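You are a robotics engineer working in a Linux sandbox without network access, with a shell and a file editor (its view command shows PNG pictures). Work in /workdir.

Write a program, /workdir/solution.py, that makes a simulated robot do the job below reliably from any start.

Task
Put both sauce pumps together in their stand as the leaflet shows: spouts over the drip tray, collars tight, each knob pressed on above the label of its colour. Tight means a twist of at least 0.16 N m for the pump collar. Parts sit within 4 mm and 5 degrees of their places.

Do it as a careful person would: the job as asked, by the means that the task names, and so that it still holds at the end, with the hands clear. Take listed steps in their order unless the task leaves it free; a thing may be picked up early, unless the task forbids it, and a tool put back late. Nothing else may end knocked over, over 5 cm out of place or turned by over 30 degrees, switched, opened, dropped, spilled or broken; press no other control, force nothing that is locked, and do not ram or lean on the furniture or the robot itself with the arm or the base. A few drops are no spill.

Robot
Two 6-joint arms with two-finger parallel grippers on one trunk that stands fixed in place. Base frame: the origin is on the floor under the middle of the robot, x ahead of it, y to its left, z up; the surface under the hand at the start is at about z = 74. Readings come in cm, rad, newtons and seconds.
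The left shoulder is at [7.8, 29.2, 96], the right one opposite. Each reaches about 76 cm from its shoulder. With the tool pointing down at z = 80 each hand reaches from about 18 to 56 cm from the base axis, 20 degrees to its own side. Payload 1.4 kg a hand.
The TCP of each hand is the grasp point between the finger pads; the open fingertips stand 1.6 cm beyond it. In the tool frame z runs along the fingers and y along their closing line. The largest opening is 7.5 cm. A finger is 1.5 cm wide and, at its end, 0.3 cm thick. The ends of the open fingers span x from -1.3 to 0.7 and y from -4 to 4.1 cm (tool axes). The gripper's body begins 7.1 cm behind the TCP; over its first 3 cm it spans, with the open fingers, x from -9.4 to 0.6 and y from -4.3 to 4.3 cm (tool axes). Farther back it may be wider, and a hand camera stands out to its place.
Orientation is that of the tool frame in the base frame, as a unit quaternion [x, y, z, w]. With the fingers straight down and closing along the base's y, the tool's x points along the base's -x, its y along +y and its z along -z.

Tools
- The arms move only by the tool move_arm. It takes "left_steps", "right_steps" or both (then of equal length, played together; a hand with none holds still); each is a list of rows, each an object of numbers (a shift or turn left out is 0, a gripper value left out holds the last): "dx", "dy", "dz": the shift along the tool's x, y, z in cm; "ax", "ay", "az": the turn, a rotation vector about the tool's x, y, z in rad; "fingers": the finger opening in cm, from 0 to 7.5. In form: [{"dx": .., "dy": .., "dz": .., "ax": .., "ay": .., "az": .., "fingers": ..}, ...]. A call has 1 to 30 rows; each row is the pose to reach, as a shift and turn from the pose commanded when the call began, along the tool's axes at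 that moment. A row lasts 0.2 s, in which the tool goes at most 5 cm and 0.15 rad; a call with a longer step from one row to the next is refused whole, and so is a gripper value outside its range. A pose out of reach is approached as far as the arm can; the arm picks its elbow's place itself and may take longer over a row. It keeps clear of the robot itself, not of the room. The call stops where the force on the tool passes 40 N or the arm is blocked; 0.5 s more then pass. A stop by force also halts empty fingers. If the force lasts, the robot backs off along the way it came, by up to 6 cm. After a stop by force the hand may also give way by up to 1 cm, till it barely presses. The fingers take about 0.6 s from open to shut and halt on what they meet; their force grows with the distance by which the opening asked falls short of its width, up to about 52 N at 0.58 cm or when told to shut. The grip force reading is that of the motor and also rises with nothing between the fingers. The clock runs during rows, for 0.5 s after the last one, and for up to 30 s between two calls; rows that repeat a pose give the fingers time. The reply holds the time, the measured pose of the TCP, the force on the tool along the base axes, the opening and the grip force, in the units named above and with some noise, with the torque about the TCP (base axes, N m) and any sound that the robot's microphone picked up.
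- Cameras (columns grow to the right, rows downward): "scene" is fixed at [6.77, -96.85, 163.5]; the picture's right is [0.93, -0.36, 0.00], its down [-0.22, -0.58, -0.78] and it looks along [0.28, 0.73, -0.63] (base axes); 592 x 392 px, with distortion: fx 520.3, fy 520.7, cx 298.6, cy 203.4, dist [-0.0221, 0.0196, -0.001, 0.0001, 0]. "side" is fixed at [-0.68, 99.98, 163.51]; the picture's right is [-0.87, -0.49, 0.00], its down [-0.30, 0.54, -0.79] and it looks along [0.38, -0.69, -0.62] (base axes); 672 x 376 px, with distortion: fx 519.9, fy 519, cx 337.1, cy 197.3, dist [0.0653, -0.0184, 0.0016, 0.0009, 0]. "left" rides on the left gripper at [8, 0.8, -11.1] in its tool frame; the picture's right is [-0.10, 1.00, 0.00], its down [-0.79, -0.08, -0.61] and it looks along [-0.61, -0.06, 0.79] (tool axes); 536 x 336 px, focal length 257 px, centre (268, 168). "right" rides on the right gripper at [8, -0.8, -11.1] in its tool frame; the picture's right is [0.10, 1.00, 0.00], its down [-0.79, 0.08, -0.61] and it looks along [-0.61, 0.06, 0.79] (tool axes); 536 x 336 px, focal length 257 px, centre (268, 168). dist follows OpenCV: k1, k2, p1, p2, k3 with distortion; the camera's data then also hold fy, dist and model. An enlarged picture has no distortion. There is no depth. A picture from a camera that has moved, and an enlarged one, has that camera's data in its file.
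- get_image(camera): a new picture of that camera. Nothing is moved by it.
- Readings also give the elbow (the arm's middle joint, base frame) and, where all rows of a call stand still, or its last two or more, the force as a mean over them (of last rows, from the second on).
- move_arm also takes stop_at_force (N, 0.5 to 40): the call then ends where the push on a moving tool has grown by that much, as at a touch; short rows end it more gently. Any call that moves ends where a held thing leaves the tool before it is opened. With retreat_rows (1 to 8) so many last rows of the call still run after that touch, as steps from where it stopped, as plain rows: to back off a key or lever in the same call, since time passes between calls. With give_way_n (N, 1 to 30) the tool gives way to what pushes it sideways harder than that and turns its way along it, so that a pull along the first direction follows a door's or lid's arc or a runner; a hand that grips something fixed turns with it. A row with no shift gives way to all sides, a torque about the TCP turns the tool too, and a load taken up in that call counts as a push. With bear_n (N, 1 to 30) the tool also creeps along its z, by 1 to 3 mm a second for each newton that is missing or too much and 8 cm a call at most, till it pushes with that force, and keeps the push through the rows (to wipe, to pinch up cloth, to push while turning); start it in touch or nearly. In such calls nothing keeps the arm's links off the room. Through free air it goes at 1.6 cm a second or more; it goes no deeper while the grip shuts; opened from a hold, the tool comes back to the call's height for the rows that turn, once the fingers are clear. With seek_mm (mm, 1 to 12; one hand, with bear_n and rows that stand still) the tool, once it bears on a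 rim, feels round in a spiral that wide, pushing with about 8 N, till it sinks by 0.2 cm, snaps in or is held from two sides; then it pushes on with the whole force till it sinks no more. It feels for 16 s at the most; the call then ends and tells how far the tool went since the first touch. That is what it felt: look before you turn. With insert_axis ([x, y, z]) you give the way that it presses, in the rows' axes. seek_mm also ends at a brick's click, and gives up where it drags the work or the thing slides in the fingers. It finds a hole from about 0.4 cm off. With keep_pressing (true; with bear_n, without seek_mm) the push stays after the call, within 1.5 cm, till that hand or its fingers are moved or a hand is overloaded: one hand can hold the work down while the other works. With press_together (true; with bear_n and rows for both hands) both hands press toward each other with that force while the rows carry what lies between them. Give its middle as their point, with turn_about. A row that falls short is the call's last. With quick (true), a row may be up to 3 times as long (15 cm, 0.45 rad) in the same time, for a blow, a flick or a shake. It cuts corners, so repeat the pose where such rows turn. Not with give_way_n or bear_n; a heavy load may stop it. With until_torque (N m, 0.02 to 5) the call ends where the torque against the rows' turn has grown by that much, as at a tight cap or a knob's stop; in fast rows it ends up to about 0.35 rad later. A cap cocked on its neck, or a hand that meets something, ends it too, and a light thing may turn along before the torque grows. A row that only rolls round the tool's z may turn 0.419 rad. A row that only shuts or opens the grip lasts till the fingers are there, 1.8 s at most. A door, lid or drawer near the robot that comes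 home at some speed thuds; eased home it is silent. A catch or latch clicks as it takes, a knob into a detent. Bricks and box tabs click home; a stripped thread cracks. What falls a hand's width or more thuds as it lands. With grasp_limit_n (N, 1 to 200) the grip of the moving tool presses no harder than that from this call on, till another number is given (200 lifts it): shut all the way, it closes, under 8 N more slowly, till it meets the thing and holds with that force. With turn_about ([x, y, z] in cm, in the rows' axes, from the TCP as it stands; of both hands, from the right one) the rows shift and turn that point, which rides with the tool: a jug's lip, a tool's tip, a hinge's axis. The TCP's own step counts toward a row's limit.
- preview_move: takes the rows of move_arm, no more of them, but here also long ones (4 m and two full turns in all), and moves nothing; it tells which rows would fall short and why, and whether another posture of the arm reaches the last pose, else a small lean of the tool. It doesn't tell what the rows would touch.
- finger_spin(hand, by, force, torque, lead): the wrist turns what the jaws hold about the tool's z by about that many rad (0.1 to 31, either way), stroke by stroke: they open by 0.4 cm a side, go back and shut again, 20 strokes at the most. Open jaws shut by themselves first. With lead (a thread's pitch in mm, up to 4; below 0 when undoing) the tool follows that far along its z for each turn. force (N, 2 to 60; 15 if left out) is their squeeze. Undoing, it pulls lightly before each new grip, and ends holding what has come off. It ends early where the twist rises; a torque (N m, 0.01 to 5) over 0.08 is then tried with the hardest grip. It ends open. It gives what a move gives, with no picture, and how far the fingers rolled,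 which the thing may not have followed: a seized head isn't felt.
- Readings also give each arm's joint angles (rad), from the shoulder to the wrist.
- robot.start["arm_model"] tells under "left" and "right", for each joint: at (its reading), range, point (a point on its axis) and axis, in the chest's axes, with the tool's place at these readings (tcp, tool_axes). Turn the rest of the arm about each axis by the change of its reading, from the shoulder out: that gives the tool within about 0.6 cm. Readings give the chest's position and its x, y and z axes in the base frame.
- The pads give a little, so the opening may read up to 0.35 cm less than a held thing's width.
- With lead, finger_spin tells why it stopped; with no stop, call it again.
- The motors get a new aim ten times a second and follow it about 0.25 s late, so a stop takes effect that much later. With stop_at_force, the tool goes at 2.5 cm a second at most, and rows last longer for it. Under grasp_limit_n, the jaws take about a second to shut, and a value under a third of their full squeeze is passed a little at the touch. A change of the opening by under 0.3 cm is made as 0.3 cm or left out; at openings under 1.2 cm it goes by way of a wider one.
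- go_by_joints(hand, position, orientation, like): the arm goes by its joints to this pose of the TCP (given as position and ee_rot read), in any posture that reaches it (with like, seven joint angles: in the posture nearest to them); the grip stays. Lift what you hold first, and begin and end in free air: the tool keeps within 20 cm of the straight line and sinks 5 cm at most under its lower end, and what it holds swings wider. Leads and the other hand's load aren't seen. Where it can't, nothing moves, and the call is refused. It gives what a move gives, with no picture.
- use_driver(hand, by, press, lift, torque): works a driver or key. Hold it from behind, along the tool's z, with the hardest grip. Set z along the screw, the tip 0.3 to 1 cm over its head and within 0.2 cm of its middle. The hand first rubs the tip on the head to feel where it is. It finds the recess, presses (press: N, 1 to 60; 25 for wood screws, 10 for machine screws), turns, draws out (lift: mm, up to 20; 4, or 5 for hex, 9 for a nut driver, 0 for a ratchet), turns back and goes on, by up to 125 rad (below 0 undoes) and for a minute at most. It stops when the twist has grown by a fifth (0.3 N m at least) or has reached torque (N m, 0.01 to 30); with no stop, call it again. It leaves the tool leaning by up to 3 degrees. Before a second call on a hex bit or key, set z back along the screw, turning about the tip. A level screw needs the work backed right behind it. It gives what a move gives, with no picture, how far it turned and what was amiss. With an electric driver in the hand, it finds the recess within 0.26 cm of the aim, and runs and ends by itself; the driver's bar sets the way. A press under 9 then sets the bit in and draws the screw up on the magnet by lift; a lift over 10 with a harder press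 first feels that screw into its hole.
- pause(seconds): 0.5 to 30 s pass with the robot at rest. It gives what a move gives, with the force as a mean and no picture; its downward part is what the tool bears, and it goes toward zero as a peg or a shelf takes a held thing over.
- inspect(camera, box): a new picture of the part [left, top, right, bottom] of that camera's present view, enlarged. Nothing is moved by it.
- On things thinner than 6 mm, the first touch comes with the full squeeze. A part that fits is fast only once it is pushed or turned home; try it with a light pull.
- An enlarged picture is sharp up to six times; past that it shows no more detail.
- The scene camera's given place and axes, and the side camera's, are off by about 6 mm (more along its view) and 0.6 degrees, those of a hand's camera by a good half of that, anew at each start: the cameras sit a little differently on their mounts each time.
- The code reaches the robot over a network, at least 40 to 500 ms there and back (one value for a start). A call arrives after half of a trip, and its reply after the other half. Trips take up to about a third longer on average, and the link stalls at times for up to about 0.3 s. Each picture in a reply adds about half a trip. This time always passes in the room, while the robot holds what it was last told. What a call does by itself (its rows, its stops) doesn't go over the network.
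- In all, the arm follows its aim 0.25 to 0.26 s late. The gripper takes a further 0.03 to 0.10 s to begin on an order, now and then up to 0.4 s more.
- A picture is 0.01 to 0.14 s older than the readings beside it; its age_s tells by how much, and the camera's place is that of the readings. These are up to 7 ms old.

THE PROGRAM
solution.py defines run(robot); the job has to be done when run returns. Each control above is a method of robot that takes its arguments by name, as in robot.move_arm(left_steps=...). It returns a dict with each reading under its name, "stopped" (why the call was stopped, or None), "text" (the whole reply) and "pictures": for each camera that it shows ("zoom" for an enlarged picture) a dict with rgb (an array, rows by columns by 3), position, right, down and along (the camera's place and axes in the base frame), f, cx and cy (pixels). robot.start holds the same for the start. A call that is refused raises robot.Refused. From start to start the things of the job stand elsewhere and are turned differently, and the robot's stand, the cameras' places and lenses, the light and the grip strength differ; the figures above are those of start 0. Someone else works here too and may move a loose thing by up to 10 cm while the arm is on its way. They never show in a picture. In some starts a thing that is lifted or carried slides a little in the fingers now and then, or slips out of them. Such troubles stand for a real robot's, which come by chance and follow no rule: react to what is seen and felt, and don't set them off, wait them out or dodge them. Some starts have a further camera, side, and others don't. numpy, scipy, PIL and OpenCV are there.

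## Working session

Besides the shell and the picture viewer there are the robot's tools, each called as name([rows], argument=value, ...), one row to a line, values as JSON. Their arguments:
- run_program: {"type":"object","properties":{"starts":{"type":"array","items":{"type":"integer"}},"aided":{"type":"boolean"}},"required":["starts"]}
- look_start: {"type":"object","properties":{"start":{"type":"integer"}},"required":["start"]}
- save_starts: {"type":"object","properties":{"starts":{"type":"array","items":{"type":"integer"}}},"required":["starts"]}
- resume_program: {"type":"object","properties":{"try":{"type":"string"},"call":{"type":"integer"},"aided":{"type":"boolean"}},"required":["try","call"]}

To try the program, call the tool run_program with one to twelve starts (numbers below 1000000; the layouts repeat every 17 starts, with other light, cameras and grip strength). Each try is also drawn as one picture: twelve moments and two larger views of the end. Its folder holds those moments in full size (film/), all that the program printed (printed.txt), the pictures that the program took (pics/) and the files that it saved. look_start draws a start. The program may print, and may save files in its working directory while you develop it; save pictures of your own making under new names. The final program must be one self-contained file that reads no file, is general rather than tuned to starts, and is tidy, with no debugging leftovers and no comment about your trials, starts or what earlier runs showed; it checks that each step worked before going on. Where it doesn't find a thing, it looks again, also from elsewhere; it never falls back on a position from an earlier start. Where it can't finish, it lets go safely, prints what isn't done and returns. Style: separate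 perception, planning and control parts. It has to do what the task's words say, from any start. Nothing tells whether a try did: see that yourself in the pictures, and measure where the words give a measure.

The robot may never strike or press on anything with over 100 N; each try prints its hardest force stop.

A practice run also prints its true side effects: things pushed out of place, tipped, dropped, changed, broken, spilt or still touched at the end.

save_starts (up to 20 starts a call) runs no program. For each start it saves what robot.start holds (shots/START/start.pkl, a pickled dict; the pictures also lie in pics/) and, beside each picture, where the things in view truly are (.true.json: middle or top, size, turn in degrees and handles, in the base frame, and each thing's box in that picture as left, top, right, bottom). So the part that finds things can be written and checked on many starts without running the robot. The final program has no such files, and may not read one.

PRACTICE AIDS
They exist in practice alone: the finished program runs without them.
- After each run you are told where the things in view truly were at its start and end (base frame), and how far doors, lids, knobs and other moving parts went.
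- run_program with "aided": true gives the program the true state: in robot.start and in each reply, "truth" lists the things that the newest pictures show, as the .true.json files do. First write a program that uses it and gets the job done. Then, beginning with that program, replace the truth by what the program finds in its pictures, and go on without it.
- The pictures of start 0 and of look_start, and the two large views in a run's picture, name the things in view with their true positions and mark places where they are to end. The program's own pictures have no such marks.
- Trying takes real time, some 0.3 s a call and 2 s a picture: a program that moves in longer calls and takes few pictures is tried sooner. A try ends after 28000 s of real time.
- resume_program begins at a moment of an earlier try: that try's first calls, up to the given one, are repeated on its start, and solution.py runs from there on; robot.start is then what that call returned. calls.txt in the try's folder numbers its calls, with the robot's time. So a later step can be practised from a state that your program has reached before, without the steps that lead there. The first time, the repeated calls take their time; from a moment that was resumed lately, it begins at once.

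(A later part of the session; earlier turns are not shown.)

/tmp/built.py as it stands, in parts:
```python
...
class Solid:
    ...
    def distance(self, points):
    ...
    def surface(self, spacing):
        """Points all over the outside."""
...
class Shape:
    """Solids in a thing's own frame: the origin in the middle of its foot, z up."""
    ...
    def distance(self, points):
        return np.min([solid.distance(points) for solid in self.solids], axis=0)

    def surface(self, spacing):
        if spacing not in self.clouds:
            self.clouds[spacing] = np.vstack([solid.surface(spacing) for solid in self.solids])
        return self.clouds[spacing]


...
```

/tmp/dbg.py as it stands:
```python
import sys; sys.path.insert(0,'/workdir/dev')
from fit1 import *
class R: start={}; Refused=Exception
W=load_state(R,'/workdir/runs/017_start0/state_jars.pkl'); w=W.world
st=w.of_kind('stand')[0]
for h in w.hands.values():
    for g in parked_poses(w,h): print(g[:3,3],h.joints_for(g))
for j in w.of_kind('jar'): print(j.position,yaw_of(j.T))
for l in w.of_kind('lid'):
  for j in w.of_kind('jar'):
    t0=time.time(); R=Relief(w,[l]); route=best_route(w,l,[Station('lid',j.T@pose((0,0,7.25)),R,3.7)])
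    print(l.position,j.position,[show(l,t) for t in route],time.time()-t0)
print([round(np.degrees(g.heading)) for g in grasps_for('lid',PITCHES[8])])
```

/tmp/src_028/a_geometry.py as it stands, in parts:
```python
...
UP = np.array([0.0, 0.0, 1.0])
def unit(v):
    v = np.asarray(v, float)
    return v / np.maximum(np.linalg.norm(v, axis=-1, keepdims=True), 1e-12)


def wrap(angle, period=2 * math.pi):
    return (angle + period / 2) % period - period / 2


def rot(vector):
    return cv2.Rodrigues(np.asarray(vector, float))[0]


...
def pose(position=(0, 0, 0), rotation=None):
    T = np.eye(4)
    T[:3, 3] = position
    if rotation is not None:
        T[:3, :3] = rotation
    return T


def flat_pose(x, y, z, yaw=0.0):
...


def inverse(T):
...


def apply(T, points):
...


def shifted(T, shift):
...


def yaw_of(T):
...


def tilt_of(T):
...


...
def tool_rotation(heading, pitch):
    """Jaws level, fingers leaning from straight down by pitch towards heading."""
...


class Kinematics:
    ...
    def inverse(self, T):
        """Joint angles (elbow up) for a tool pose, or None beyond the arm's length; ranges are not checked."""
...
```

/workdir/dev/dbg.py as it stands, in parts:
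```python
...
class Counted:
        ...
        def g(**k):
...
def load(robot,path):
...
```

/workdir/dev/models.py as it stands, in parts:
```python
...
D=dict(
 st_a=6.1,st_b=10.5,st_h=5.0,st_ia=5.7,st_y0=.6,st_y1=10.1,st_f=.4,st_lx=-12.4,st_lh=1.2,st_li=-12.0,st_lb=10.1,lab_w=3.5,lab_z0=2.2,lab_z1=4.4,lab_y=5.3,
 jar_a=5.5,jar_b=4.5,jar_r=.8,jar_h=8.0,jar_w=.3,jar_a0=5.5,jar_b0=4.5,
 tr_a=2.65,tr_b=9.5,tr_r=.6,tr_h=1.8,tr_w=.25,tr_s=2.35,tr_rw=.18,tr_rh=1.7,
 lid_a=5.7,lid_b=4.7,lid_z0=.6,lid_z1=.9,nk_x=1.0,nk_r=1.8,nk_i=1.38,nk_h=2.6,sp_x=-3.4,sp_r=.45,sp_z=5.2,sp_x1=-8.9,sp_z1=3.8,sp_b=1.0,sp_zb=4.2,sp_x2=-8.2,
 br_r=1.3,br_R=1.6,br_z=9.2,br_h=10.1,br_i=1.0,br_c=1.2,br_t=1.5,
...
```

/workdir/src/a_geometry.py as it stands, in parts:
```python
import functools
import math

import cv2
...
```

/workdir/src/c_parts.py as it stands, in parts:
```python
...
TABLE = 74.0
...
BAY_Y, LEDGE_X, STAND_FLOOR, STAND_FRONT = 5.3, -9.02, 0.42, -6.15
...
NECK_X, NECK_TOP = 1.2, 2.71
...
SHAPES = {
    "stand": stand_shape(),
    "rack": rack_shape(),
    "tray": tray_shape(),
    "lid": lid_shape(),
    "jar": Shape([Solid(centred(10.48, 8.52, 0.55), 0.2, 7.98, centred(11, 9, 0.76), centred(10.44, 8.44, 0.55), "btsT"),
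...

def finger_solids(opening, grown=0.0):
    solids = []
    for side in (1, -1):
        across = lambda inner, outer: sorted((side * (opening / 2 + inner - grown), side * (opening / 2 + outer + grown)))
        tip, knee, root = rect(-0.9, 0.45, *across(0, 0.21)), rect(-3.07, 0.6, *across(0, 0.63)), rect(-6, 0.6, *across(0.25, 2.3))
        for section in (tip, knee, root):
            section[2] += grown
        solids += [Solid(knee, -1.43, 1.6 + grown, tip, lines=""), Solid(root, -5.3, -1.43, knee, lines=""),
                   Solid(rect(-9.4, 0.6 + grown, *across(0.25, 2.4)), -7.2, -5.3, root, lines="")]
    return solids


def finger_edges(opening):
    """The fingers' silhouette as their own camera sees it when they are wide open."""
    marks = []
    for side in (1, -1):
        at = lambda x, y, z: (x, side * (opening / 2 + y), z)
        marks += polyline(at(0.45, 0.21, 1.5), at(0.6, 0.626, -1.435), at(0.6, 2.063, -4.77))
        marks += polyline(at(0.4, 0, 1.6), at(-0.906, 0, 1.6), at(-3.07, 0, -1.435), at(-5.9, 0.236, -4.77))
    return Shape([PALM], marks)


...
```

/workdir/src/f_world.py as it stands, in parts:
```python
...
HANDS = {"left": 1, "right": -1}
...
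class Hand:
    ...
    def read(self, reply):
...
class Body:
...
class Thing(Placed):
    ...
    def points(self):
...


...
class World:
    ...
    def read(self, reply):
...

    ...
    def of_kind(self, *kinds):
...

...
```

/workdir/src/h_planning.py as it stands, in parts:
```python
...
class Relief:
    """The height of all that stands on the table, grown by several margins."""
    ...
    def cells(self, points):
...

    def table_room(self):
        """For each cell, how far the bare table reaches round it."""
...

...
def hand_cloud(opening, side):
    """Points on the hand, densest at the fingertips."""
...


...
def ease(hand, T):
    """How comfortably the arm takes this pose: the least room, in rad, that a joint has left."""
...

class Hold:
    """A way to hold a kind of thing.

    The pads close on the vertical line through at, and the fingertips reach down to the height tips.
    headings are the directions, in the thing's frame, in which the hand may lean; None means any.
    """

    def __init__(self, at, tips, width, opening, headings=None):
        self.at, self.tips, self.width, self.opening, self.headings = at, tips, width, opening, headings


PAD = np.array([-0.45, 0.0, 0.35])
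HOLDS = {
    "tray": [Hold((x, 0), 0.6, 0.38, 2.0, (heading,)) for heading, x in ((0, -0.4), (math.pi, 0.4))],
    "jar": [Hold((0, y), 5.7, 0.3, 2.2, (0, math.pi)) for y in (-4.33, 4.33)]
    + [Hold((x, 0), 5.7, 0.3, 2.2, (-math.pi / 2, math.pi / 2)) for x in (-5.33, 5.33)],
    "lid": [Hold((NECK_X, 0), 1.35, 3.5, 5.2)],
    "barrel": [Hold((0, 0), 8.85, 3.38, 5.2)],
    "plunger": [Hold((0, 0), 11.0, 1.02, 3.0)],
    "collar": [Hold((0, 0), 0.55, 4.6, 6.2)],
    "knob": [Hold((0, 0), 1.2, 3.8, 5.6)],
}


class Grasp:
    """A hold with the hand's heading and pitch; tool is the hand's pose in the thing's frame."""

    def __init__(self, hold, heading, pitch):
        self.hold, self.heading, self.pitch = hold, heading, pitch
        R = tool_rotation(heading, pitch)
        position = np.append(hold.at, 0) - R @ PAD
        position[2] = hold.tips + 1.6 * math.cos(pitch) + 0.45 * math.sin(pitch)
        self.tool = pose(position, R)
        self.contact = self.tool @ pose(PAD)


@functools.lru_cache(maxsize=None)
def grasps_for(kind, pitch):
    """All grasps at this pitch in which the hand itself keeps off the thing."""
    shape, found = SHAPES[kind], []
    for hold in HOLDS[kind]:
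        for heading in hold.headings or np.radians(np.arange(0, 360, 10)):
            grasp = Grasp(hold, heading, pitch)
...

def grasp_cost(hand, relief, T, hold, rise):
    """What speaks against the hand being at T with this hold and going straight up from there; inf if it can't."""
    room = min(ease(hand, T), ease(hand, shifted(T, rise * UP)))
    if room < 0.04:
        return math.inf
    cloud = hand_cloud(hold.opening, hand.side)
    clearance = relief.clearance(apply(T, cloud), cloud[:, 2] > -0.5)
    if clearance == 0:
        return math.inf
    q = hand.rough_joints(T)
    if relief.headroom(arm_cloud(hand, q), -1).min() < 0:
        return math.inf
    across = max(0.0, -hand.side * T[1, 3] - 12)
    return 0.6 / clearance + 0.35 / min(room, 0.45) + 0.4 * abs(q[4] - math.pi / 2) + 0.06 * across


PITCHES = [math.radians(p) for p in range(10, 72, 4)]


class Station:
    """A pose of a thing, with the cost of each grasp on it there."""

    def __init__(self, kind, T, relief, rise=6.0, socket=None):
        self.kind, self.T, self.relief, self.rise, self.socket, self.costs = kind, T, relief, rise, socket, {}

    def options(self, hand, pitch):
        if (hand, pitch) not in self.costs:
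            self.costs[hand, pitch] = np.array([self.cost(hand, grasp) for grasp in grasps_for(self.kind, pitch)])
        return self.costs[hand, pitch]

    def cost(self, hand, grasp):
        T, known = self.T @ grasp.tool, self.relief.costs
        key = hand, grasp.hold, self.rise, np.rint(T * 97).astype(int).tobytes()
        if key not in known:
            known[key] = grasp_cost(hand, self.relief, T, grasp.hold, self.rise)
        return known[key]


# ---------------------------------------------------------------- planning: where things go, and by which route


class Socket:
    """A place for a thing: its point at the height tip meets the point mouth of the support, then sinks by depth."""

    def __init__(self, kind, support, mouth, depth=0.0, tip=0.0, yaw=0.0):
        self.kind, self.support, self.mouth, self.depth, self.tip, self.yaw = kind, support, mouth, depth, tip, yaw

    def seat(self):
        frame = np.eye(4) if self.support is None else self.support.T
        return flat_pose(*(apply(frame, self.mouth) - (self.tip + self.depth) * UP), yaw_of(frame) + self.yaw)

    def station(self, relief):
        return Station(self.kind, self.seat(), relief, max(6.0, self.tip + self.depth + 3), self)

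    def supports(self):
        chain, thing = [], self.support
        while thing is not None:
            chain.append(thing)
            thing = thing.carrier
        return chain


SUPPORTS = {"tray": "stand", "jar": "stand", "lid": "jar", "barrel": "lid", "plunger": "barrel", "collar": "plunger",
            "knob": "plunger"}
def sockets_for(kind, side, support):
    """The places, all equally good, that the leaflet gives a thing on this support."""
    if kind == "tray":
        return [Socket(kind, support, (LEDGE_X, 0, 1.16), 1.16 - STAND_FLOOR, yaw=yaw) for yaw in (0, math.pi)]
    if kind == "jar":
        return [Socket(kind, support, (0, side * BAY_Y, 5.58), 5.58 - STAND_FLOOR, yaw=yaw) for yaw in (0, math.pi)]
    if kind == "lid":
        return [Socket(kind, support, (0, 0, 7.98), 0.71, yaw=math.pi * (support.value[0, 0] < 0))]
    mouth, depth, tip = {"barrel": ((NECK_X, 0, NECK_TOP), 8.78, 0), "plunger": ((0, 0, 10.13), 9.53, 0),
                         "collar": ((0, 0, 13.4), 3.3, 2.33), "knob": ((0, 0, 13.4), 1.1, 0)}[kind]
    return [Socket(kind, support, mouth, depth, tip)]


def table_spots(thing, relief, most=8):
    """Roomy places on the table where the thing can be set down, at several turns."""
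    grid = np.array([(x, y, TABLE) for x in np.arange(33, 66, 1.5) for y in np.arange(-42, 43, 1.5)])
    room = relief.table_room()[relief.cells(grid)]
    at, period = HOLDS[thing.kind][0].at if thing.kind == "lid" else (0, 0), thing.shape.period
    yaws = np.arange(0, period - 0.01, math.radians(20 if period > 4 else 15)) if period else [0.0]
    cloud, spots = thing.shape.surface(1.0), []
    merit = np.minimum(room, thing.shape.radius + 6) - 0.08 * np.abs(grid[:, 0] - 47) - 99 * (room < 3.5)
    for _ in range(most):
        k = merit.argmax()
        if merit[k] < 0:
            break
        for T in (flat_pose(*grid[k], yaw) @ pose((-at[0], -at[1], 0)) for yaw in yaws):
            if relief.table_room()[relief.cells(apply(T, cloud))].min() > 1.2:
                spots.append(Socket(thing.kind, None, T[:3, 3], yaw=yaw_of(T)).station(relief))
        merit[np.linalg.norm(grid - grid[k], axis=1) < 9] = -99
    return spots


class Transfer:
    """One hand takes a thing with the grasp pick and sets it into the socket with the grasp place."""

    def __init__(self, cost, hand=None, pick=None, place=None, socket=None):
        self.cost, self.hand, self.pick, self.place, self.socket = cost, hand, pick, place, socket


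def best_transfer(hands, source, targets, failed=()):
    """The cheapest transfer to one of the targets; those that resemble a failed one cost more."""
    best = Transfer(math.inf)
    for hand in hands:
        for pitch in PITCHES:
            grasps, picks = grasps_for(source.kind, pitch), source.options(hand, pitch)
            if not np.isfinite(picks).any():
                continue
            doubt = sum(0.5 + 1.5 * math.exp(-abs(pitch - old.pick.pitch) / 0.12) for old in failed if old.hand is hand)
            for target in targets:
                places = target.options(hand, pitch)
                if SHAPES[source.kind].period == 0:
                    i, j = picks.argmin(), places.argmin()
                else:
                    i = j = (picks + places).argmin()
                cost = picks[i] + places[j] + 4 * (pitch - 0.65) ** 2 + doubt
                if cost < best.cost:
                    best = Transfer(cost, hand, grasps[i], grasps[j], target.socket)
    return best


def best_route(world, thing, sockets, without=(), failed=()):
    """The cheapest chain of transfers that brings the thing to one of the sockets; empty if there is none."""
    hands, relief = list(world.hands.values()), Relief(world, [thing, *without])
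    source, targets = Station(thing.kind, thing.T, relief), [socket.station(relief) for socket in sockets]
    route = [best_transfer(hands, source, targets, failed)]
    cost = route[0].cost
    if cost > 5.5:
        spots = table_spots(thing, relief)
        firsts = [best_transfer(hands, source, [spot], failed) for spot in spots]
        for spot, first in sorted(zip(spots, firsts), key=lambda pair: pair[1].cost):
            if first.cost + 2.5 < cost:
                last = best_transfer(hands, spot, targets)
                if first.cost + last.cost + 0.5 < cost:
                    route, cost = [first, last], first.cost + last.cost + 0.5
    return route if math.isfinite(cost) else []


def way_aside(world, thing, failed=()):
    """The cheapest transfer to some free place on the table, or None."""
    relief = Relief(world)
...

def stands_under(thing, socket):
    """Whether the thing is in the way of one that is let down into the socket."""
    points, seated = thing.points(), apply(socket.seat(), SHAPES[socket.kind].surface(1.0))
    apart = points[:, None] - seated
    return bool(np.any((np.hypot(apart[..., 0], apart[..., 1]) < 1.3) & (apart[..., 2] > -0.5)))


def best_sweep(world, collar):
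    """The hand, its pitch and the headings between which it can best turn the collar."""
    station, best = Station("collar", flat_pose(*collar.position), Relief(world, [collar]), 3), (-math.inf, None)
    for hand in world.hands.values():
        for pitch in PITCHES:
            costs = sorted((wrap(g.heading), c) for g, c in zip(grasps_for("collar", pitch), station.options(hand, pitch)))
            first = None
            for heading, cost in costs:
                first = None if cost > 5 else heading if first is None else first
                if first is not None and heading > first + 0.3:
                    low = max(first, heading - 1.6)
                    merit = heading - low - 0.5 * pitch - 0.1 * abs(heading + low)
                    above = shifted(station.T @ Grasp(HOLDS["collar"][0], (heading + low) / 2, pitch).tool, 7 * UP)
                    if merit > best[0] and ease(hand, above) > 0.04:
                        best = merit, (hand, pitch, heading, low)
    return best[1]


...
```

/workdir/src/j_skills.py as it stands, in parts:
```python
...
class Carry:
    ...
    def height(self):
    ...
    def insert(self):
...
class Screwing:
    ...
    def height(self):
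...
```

```bash
cd /workdir; cp -r src /tmp/src_034
python3 - <<'EOF'
def sub(path, old, new):
    s=open(path).read(); assert s.count(old)==1, (path, s.count(old), old[:60]); open(path,'w').write(s.replace(old,new))
def between(path,a,b,new):
    s=open(path).read(); i=s.index(a); j=s.index(b,i) if b else len(s); open(path,'w').write(s[:i]+new+s[j:])
C='src/c_parts.py';E='src/e_belief.py';F='src/f_world.py';G='src/g_search.py';H='src/h_planning.py'; I='src/i_control.py'; J='src/j_skills.py'; K='src/k_job.py'
sub(C,"""def finger_solids(""",'''def on_side(low, high, middle):
    """The pose of a round thing that lies on two of its rims, each given by radius and height."""
    tilt = math.atan2(high[1] - low[1], high[0] - low[0])
    return pose((-middle * math.sin(tilt), 0, low[0] * math.sin(tilt) - low[1] * math.cos(tilt)), rot((0, tilt, 0)))


def on_head(height):
    return pose(height * UP, rot((0, math.pi, 0)))


FALLEN = {"barrel": [on_side((1.3, 0.4), (1.69, 8.78), 5.0)],
          "plunger": [on_side((0.94, 3.41), (0.51, 13.28), 6.7)],
          "collar": [on_side((2.3, 0), (2.3, 2.33), 1.4), on_head(2.77)],
          "knob": [on_side((1.11, 0), (1.9, 1.6), 2.0), on_side((1.9, 1.6), (1.9, 2.61), 2.0), on_head(3.01)]}


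def finger_solids(''')
# ---------------- planning
between(H,"class Hold:","def grasp_cost",'''class Hold:
    """A way to hold a kind of thing that stands upright.

    The pads close on the vertical line through at, and the fingertips reach down to the height tips.
    headings are the directions, in the thing's frame, in which the hand may lean; None means any.
    """

    def __init__(self, at, tips, width, opening, headings=None):
        self.at, self.tips, self.width, self.opening, self.headings = at, tips, width, opening, headings

    def position(self, R, pitch):
        return np.append(self.at - (R @ PAD)[:2], self.tips + 1.6 * math.cos(pitch) + 0.45 * math.sin(pitch))


class CrossHold:
    """A way to hold a round thing from any direction: at a level on its axis, with the fingertips reaching past it."""

    def __init__(self, level, past, width, opening):
        self.level, self.past, self.width, self.opening, self.headings = level, past, width, opening, None

    def position(self, R, pitch):
        bite = np.clip((self.past - 0.68 * abs(math.cos(pitch))) / max(abs(math.sin(pitch)), 0.1), -0.2, 0.8)
        return self.level * UP - R @ (-0.22, 0, 1.6 - bite)


PAD = np.array([-0.45, 0.0, 0.35])
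HOLDS = {
    "tray": [Hold((x, 0), 0.6, 0.38, 2.0, (heading,)) for heading, x in ((0, -0.4), (math.pi, 0.4))],
    "jar": [Hold((0, y), 5.7, 0.3, 2.2, (0, math.pi)) for y in (-4.33, 4.33)]
    + [Hold((x, 0), 5.7, 0.3, 2.2, (-math.pi / 2, math.pi / 2)) for x in (-5.33, 5.33)],
    "lid": [Hold((NECK_X, 0), 1.35, 3.5, 5.2)],
    "barrel": [Hold((0, 0), 8.85, 3.38, 5.2)],
    "plunger": [Hold((0, 0), 11.0, 1.02, 3.0)],
    "collar": [Hold((0, 0), 0.55, 4.6, 6.2)],
    "knob": [Hold((0, 0), 1.2, 3.8, 5.6)],
}
CROSS_HOLDS = {
    "barrel": [CrossHold(9.4, 1.1, 3.38, 5.2)],
    "plunger": [CrossHold(9.5, 0.52, 1.02, 3.0), CrossHold(2.0, 0.75, 1.88, 3.6)],
    "collar": [CrossHold(1.4, 0.9, 4.6, 6.2)],
    "knob": [CrossHold(2.1, 1.0, 3.8, 5.6)],
}
PITCHES = [math.radians(p) for p in range(10, 72, 4)]
ALL_PITCHES = [math.radians(p) for p in range(-177, 180, 6)]


class Grasp:
    """A hold with the hand's heading and pitch; tool is the hand's pose in the thing's frame."""

    def __init__(self, hold, heading, pitch):
        self.hold, self.heading, self.pitch = hold, heading, pitch
        R = tool_rotation(heading, pitch)
        self.tool = pose(hold.position(R, pitch), R)
        self.contact = self.tool @ pose(PAD)


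@functools.lru_cache(maxsize=None)
def grasps_for(kind, hold, pitch):
    """All grasps with this hold and pitch in which the hand itself keeps off the thing."""
    shape = SHAPES[kind]
    tests = [(cloud[cloud[:, 2] < depth], room) for cloud, depth, room in (
        (hand_cloud(hold.opening, 1), 2, 0.15), (hand_cloud(hold.width, -1), -3.5, 0.05), (hand_cloud(hold.opening, -1), -6, 0.5))]
    clear = lambda grasp: all(shape.distance(apply(grasp.tool, cloud)).min() > room for cloud, room in tests)
    grasps = [Grasp(hold, heading, pitch) for heading in hold.headings or np.radians(np.arange(0, 360, 10))]
    if shape.period == 0:
        return grasps if clear(grasps[0]) else []
    return [grasp for grasp in grasps if clear(grasp)]


''')
between(H,"PITCHES = [math.radians(p) for p in range(10, 72, 4)]\n\n\nclass Station","# ---------------------------------------------------------------- planning: where things go",'''class Station:
    """A pose of a thing, with the cost of each grasp on it there."""

    def __init__(self, kind, T, relief, rise=6.0, socket=None):
        self.kind, self.T, self.relief, self.rise, self.socket, self.costs = kind, T, relief, rise, socket, {}
        self.fallen = tilt_of(T) > 0.8

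    def options(self, hand, hold, pitch):
        if (hand, hold, pitch) not in self.costs:
            self.costs[hand, hold, pitch] = np.array([self.cost(hand, grasp) for grasp in grasps_for(self.kind, hold, pitch)])
        return self.costs[hand, hold, pitch]

    def cost(self, hand, grasp):
        T, known = self.T @ grasp.tool, self.relief.costs
        if T[2, 2] > 0.1 or abs(T[2, 1]) > 0.6:
            return math.inf
        key = hand, grasp.hold, self.rise, np.rint(T * 97).astype(int).tobytes()
        if key not in known:
            known[key] = grasp_cost(hand, self.relief, T, grasp.hold, self.rise) + 4 * T[2, 1] ** 2
        return known[key]

    def least_cost(self, hands):
        """The cost of the best grasp on an upright thing here."""
        return min(self.options(hand, hold, pitch).min(initial=math.inf)
                   for hand in hands for hold in HOLDS[self.kind] for pitch in PITCHES[1::2])


''')
between(H,"class Socket:","    def station(self",'''class Socket:
    """A place for a thing: its point at the height tip meets the point mouth of the support, then sinks by depth.

    It is first lowered at standoff from there (support's axes); rest is the way it lies, if not upright.
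    """

    def __init__(self, kind, support, mouth, depth=0.0, tip=0.0, yaw=0.0, standoff=(0, 0, 0), rest=np.eye(4)):
        self.kind, self.support, self.mouth, self.depth, self.tip, self.yaw = kind, support, mouth, depth, tip, yaw
        self.standoff, self.rest = self.frame()[:3, :3] @ standoff, rest

    def frame(self):
        return np.eye(4) if self.support is None else self.support.T

    def seat(self):
        frame = self.frame()
        return flat_pose(*(apply(frame, self.mouth) - (self.tip + self.depth) * UP), yaw_of(frame) + self.yaw) @ self.rest

''')
sub(H,"1.16 - STAND_FLOOR, yaw=yaw) for yaw in (0, math.pi)]","1.16 - STAND_FLOOR, yaw=yaw, standoff=(-2, 0, 0))\n                for yaw in (0, math.pi)]")
between(H,"def table_spots(","class Transfer:",'''def table_spots(thing, relief, most=8, rest=np.eye(4)):
    """Roomy places on the table where the thing can be set down, at several turns."""
    grid = np.array([(x, y, TABLE) for x in np.arange(30, 66, 1.5) for y in np.arange(-45, 46, 1.5)])
    room = relief.table_room()[relief.cells(grid)]
    at, period = HOLDS[thing.kind][0].at if thing.kind == "lid" else (0, 0), thing.shape.period
    yaws = np.arange(0, period - 0.01, math.radians(20 if period > 4 else 15)) if period else [0.0]
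    if tilt_of(rest) > 0:
        yaws = np.radians(np.arange(0, 360, 45))
    cloud, spots = apply(rest, thing.shape.surface(1.0)), []
    merit = np.minimum(room, thing.shape.radius + 6) - 0.08 * np.abs(grid[:, 0] - 47) - 99 * (room < 3.5)
    for _ in range(most):
        k = merit.argmax()
        if merit[k] < 0:
            break
        for T in (flat_pose(*grid[k], yaw) @ pose((-at[0], -at[1], 0)) for yaw in yaws):
            if relief.table_room()[relief.cells(apply(T, cloud))].min() > 1.2:
                spots.append(Socket(thing.kind, None, T[:3, 3], yaw=yaw_of(T), rest=rest).station(relief))
        merit[np.linalg.norm(grid - grid[k], axis=1) < 9] = -99
    return spots


''')
between(H,"def best_transfer(","def stands_under",'''def best_transfer(hands, source, targets, failed=()):
    """The cheapest transfer to one of the targets; those that resemble a failed one cost more."""
    best, kind = Transfer(math.inf), source.kind
    holds, pitches = (CROSS_HOLDS.get(kind, ()), ALL_PITCHES) if source.fallen else (HOLDS[kind], PITCHES)
    for hand, hold, pitch in itertools.product(hands, holds, pitches):
        grasps, picks = grasps_for(kind, hold, pitch), source.options(hand, hold, pitch)
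        extra = sum(0.5 + 1.5 * math.exp(-abs(pitch - old.pick.pitch) / 0.12) for old in failed if old.hand is hand)
        extra += 0 if source.fallen else 4 * (pitch - 0.65) ** 2
        for target in targets if picks.min(initial=math.inf) + extra + 1 < best.cost else ():
            places = target.options(hand, hold, pitch)
            i, j = (picks.argmin(), places.argmin()) if SHAPES[kind].period == 0 else [(picks + places).argmin()] * 2
            if picks[i] + places[j] + extra < best.cost:
                best = Transfer(picks[i] + places[j] + extra, hand, grasps[i], grasps[j], target.socket)
    return best


def best_chain(hands, source, stops, targets, failed, enough):
    """The cheapest way to the targets, directly or, if that costs more than enough, by one of the stops()."""
    route = [best_transfer(hands, source, targets, failed)]
    cost = route[0].cost
    if cost > enough:
        firsts = [(best_transfer(hands, source, [stop], failed), stop) for stop in stops()]
        for first, stop in sorted(firsts, key=lambda pair: pair[0].cost):
            if first.cost + 2.5 < cost:
                last = best_transfer(hands, stop, targets)
                if first.cost + last.cost + 0.5 < cost:
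                    route, cost = [first, last], first.cost + last.cost + 0.5
    return route if math.isfinite(cost) else []


def best_route(world, thing, sockets, without=(), failed=()):
    """The transfers that bring the thing to one of the sockets, or a fallen one upright; empty if there are none."""
    hands, relief = list(world.hands.values()), Relief(world, [thing, *without])
    source = Station(thing.kind, thing.T, relief)
    if source.fallen:
        stops = lambda: [spot for rest in FALLEN.get(thing.kind, ())[:1] for spot in table_spots(thing, relief, 6, rest)]
        return best_chain(hands, source, stops, table_spots(thing, relief, 12), failed, 9.0)
    return best_chain(hands, source, lambda: table_spots(thing, relief), [socket.station(relief) for socket in sockets], failed, 5.5)


def way_aside(world, thing, failed=(), extra=()):
    """The first transfer on the cheapest way to some free place on the table, or None."""
    source = Station(thing.kind, thing.T, Relief(world, [thing]))
    if source.fallen:
        return next(iter(best_route(world, thing, [], failed=failed)), None)
    transfer = best_transfer(world.hands.values(), source, table_spots(thing, Relief(world, extra=extra)), failed)
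    return transfer if math.isfinite(transfer.cost) else None


def finished_pumps(stand):
    """The parts that will stand highest once the pumps are put together."""
    bodies = []
    for side in HANDS.values():
        parts = {"stand": stand}
        for kind in ("jar", "lid", "barrel", "plunger"):
            parts[kind] = Body(SHAPES[kind], sockets_for(kind, side, parts[SUPPORTS[kind]])[0].seat())
            parts[kind].value = np.eye(4)
        bodies += [parts["jar"], parts["lid"], parts["plunger"]]
    return bodies


class Pull:
    """The shut fingers hook into a thing's hole with the pose tool (in its frame) and draw it along the table by shift."""

    HOLES = {"lid": ((NECK_X, 0, NECK_TOP), 1.35), "collar": ((0, 0, 2.77), 0.58)}
    SHUT = Hold((0, 0), 0, 0, 0.0)

    def __init__(self, hand, tool, shift):
        self.hand, self.tool, self.shift = hand, tool, shift


def hooked(thing, R):
    """The pose with this rotation at which the shut fingers rest in the thing's hole, and how deep."""
    (middle, radius), tips = Pull.HOLES[thing.kind], fingertips().surface(0.1) @ R.T
    options = []
    for ahead in np.linspace(-0.3, 0.5, 5):
        shift = ahead * unit(R[:, 2] * [1, 1, 0]) - R @ (-0.22, 0, 1.6) * [1, 1, 0]
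        lowest = tips[np.linalg.norm((tips + shift)[:, :2], axis=1) > radius - 0.05, 2].min()
        options.append((lowest - tips[:, 2].min(), pose(apply(thing.T, middle) + shift - lowest * UP, R)))
    return max(options, key=lambda option: option[0])


def useful_shifts(world, thing, relief):
    """Ways to slide a thing over bare table to where it can be grasped, with their costs."""
    found = []
    for angle, length in itertools.product(np.radians(np.arange(0, 360, 20)), (4, 7, 10)):
        shift = length * np.array([math.cos(angle), math.sin(angle), 0])
        if all(relief.table_room()[relief.cells(thing.points() + s * shift)].min() > 0.9 * s for s in (0.25, 0.5, 0.75, 1)):
            found.append((Station(thing.kind, shifted(thing.T, shift), relief).least_cost(world.hands.values()) + 0.05 * length, shift))
    return sorted((option for option in found if math.isfinite(option[0])), key=lambda option: option[0])


def best_pull(world, thing, without=()):
    """The best way to draw a thing out from where no hand can grasp it, or None."""
    hands, relief, best = world.hands.values(), Relief(world, [thing, *without]), (math.inf, None)
    if thing.kind not in Pull.HOLES or tilt_of(thing.T) > 0.05 or Station(thing.kind, thing.T, relief).least_cost(hands) < 4:
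        return None
    shifts = useful_shifts(world, thing, relief)[:4]
    for hand, turn, pitch, roll in itertools.product(hands, (0, 0.25, -0.25), PITCHES[5:14], (0, 0.5, -0.5, 1, -1, 1.5, -1.5)):
        away, cloud = thing.position - hand.kinematics.base, hand_cloud(0.0, hand.side)
        depth, T = hooked(thing, tool_rotation(math.atan2(away[1], away[0]) + turn, pitch) @ rot((0, 0, roll)))
        cost = grasp_cost(hand, relief, T, Pull.SHUT, 3) - 5 * min(depth, 0.9)
        if cost < best[0] and thing.shape.distance(apply(inverse(thing.T) @ T, cloud[cloud[:, 2] < -1.5])).min() > 0.25:
            for there, shift in shifts:
                total = cost + there + max(grasp_cost(hand, relief, shifted(T, s * shift), Pull.SHUT, 3) for s in (0.3, 0.6, 1))
                best = min(best, (total, Pull(hand, inverse(thing.T) @ T, shift)), key=lambda option: option[0])
    return best[1]


''')
sub(H,"""            costs = sorted((wrap(g.heading), c) for g, c in zip(grasps_for("collar", pitch), station.options(hand, pitch)))""",
"""            costs = sorted((wrap(g.heading), c) for g, c in zip(grasps_for("collar", hold, pitch), station.options(hand, hold, pitch)))""")
sub(H,"""    station, best = Station("collar", flat_pose(*collar.position), Relief(world, [collar]), 3), (-math.inf, None)""",
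"""    station, best = Station("collar", flat_pose(*collar.position), Relief(world, [collar]), 3), (-math.inf, None)
    hold = HOLDS["collar"][0]""")
sub(H,"""Grasp(HOLDS["collar"][0], (heading + low) / 2, pitch)""","Grasp(hold, (heading + low) / 2, pitch)")
sub(H,"yaw=math.pi * (support.value[0, 0] < 0))]","yaw=math.pi * (support.T[0, 0] < 0))]")
sub(H,"            parts[kind].value = np.eye(4)\n","")
sub(C,"def finger_edges(",'''@functools.lru_cache(maxsize=None)
def fingertips():
    return Shape(finger_solids(0.0)[::3])


def finger_edges(''')
sub('src/a_geometry.py',"import functools\n","import functools\nimport itertools\n")
EOF
cat > /tmp/t.py <<'EOF'
import sys,glob; sys.path.insert(0,'/workdir/dev')
from dbg import *
for path,kind in [('runs/034_start47/state_0037_explored.pkl','collar'),('runs/034_start47/state_0364_plunger1.pkl','collar'),('runs/031_start6/state_0181_jar1.pkl','lid'),('runs/031_start10/state_0161_jar-1.pkl','lid')]:
    job=load(None,path); w=job.world
    c=max(w.of_kind(kind),key=lambda t:t.position[0]); t=time.time(); p=best_pull(w,c,w.of_kind('jar') if 'explored' in path else ())
    if p: T=c.T@p.tool; print(path[5:16],c.position,p.hand.name,T[:3,3],'pitch %.0f head %.0f'%(np.degrees(np.arccos(-T[2,2])),np.degrees(np.arctan2(T[1,2],T[0,2]))),'yz %.2f'%T[2,1],'depth %.2f'%hooked(c,T[:3,:3])[0],p.shift,'ease %.2f'%ease(p.hand,T),'%.1f s'%(time.time()-t))
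    else: print(path,None,time.time()-t)
job=load(None,'runs/034_start25/'+[f for f in sorted(os.listdir('runs/034_start25')) if 'lid' in f][-1]); w=job.world
rng=np.random.default_rng(0); D=np.degrees
for kind in FALLEN:
    th=w.of_kind(kind)[0]; T0=th.value.copy()
    for rest in FALLEN[kind]:
        for k in range(4):
            Rf=Relief(w,[th])
            while True:
                T=flat_pose(rng.uniform(32,62),rng.uniform(-40,40),TABLE,rng.uniform(-3.14,3.14))@rest
                if Rf.table_room()[Rf.cells(apply(T,th.shape.surface(1.)))].min()>1.5: break
            th.value=T; t=time.time(); r=best_route(w,th,[])
            print(kind,'tilt %.0f'%D(tilt_of(T)),T[:2,3].round(),'dir %.0f'%D(np.arctan2(T[1,2],T[0,2])),[f"{x.hand.name[0]} c{x.cost:.1f} p{D(x.pick.pitch):.0f} w{x.pick.hold.width} to{x.socket.seat()[:2,3].round()} h{D(wrap(x.place.heading)):.0f}" for x in r],'%.1f s'%(time.time()-t))
    th.value=T0
EOF
timeout 560 python3 /tmp/t.py
```

```text
034_start47 [65.91 -2.13 74.  ] right [65.13 -2.53 78.12] pitch 42 head 39 yz 0.56 depth 0.12 [-1.74 -9.85  0.  ] ease 0.16 2.4 s
runs/034_start47/state_0364_plunger1.pkl None 2.060417413711548
031_start6/ [ 77.82 -45.97  74.  ] right [ 76.26 -44.52  77.24] pitch 58 head -27 yz 0.71 depth 0.68 [-9.4   3.42  0.  ] ease 0.17 6.4 s
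031_start10 [77.55 39.36 74.  ] left [75.59 39.06 77.24] pitch 58 head 22 yz -0.71 depth 0.68 [-9.4  -3.42  0.  ] ease 0.22 4.7 s
barrel tilt 87 [45. 17.] dir 16 ['l c2.6 p117 w3.38 to[31. -1.] h0', 'r c2.4 p75 w3.38 to[ 64. -34.] h-10'] 7.4 s
barrel tilt 87 [65. 25.] dir -179 ['l c2.6 p-57 w3.38 to[51. 39.] h-100'] 0.8 s
barrel tilt 87 [ 55. -25.] dir 44 ['r c2.7 p123 w3.38 to[ 34. -18.] h0', 'r c2.3 p75 w3.38 to[ 64. -34.] h-10'] 8.7 s
barrel tilt 87 [ 37. -26.] dir -18 ['r c2.8 p75 w3.38 to[ 64. -34.] h-10'] 1.0 s
plunger tilt 92 [ 62. -19.] dir -161 ['r c2.6 p-57 w1.02 to[ 33. -26.] h120'] 2.6 s
plunger tilt 92 [41.  7.] dir 154 ['l c2.9 p-57 w1.02 to[51. 39.] h-100'] 4.2 s
plunger tilt 92 [ 59. -37.] dir 82 [] 0.4 s
plunger tilt 92 [66. 38.] dir -175 ['l c2.9 p-57 w1.02 to[51. 39.] h-100'] 1.2 s
collar tilt 90 [59. 38.] dir 165 ['l c3.2 p-39 w4.6 to[34.  4.] h-140'] 1.4 s
collar tilt 90 [56. 35.] dir -84 ['l c4.6 p51 w4.6 to[34.  4.] h-40'] 2.3 s
collar tilt 90 [35. 28.] dir -156 ['l c4.7 p-75 w4.6 to[55. 31.] h170', 'l c3.3 p-39 w4.6 to[34.  4.] h-140'] 4.6 s
collar tilt 90 [ 60. -21.] dir -135 ['r c2.9 p-39 w4.6 to[ 34. -14.] h110'] 1.4 s
collar tilt 180 [50. 28.] dir -128 ['l c4.5 p-129 w4.6 to[54. 30.] h170', 'l c5.8 p-45 w4.6 to[34.  4.] h-140'] 5.7 s
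collar tilt 180 [ 32. -11.] dir -152 ['r c3.5 p-129 w4.6 to[ 52. -30.] h-170', 'r c3.3 p51 w4.6 to[34.  4.] h50'] 8.7 s
collar tilt 180 [ 60. -30.] dir 131 ['r c3.2 p-129 w4.6 to[ 52. -30.] h-170', 'r c3.3 p51 w4.6 to[34.  4.] h50'] 4.9 s
collar tilt 180 [ 34. -10.] dir -25 ['r c3.5 p-129 w4.6 to[ 52. -30.] h-170', 'r c3.3 p51 w4.6 to[34.  4.] h50'] 9.4 s
knob tilt 64 [ 63. -13.] dir -114 ['r c2.7 p-15 w3.8 to[ 33. -26.] h20'] 1.6 s
knob tilt 64 [58. 23.] dir 60 ['l c3.0 p81 w3.8 to[54. 33.] h10', 'l c2.8 p45 w3.8 to[63. 36.] h10'] 7.5 s
knob tilt 64 [61. 32.] dir 89 ['l c4.4 p-45 w3.8 to[34.  4.] h-140'] 1.4 s
knob tilt 64 [ 59. -19.] dir -129 ['r c2.5 p-15 w3.8 to[ 33. -26.] h20'] 1.5 s
knob tilt 90 [53. 19.] dir -120 ['l c2.8 p-81 w3.8 to[54. 33.] h-170', 'l c2.8 p45 w3.8 to[63. 36.] h10'] 4.9 s
knob tilt 90 [ 47. -25.] dir 9 ['r c2.6 p99 w3.8 to[ 51. -30.] h10', 'r c2.5 p45 w3.8 to[34. -4.] h40'] 7.9 s
knob tilt 90 [ 50. -33.] dir 173 ['r c3.2 p-45 w3.8 to[ 33. -26.] h90'] 1.6 s
knob tilt 90 [34. -2.] dir 88 ['l c3.1 p-39 w3.8 to[34.  4.] h-140'] 2.0 s
knob tilt 180 [37. -9.] dir -157 [] 0.9 s
knob tilt 180 [ 54. -33.] dir -38 [] 0.7 s
knob tilt 180 [55. 33.] dir -134 [] 0.6 s
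knob tilt 180 [35.  6.] dir -109 [] 0.9 s
```

```bash
cd /workdir; wc -l src/*; cat dev/stub.py; cat dev/build.py; ls /tmp/src_034
```

```text
      0 src/__pycache__
    169 src/a_geometry.py
    202 src/b_shapes.py
    131 src/c_parts.py
    145 src/d_vision.py
    241 src/e_belief.py
    244 src/f_world.py
    265 src/g_search.py
    465 src/h_planning.py
    176 src/i_control.py
    471 src/j_skills.py
    173 src/k_job.py
   2682 total
import sys; sys.path.insert(0,'/workdir/dev')
from dbg import *
def run(robot):
    main(robot,no_side=int(os.getcwd().split('start')[-1])%2==1)
import glob,re,sys
parts=[]
for p in sorted(glob.glob('/workdir/src/?_*.py')):
    lines=[l for l in open(p).read().split('\n') if not l.endswith('# build:drop')]
    parts.append('\n'.join(lines).strip('\n'))
s='\n\n\n'.join(parts)+'\n'
s=re.sub(r'\n{4,}','\n\n\n',s); s=re.sub(r'\n\n\n(?= )','\n\n',s)
open(sys.argv[1] if len(sys.argv)>1 else '/workdir/solution.py','w').write(s)
compile(s,'solution','exec'); print(s.count('\n'),'lines')
__pycache__
a_geometry.py
b_shapes.py
c_parts.py
d_vision.py
e_belief.py
f_world.py
g_search.py
h_planning.py
i_control.py
j_skills.py
k_job.py
```

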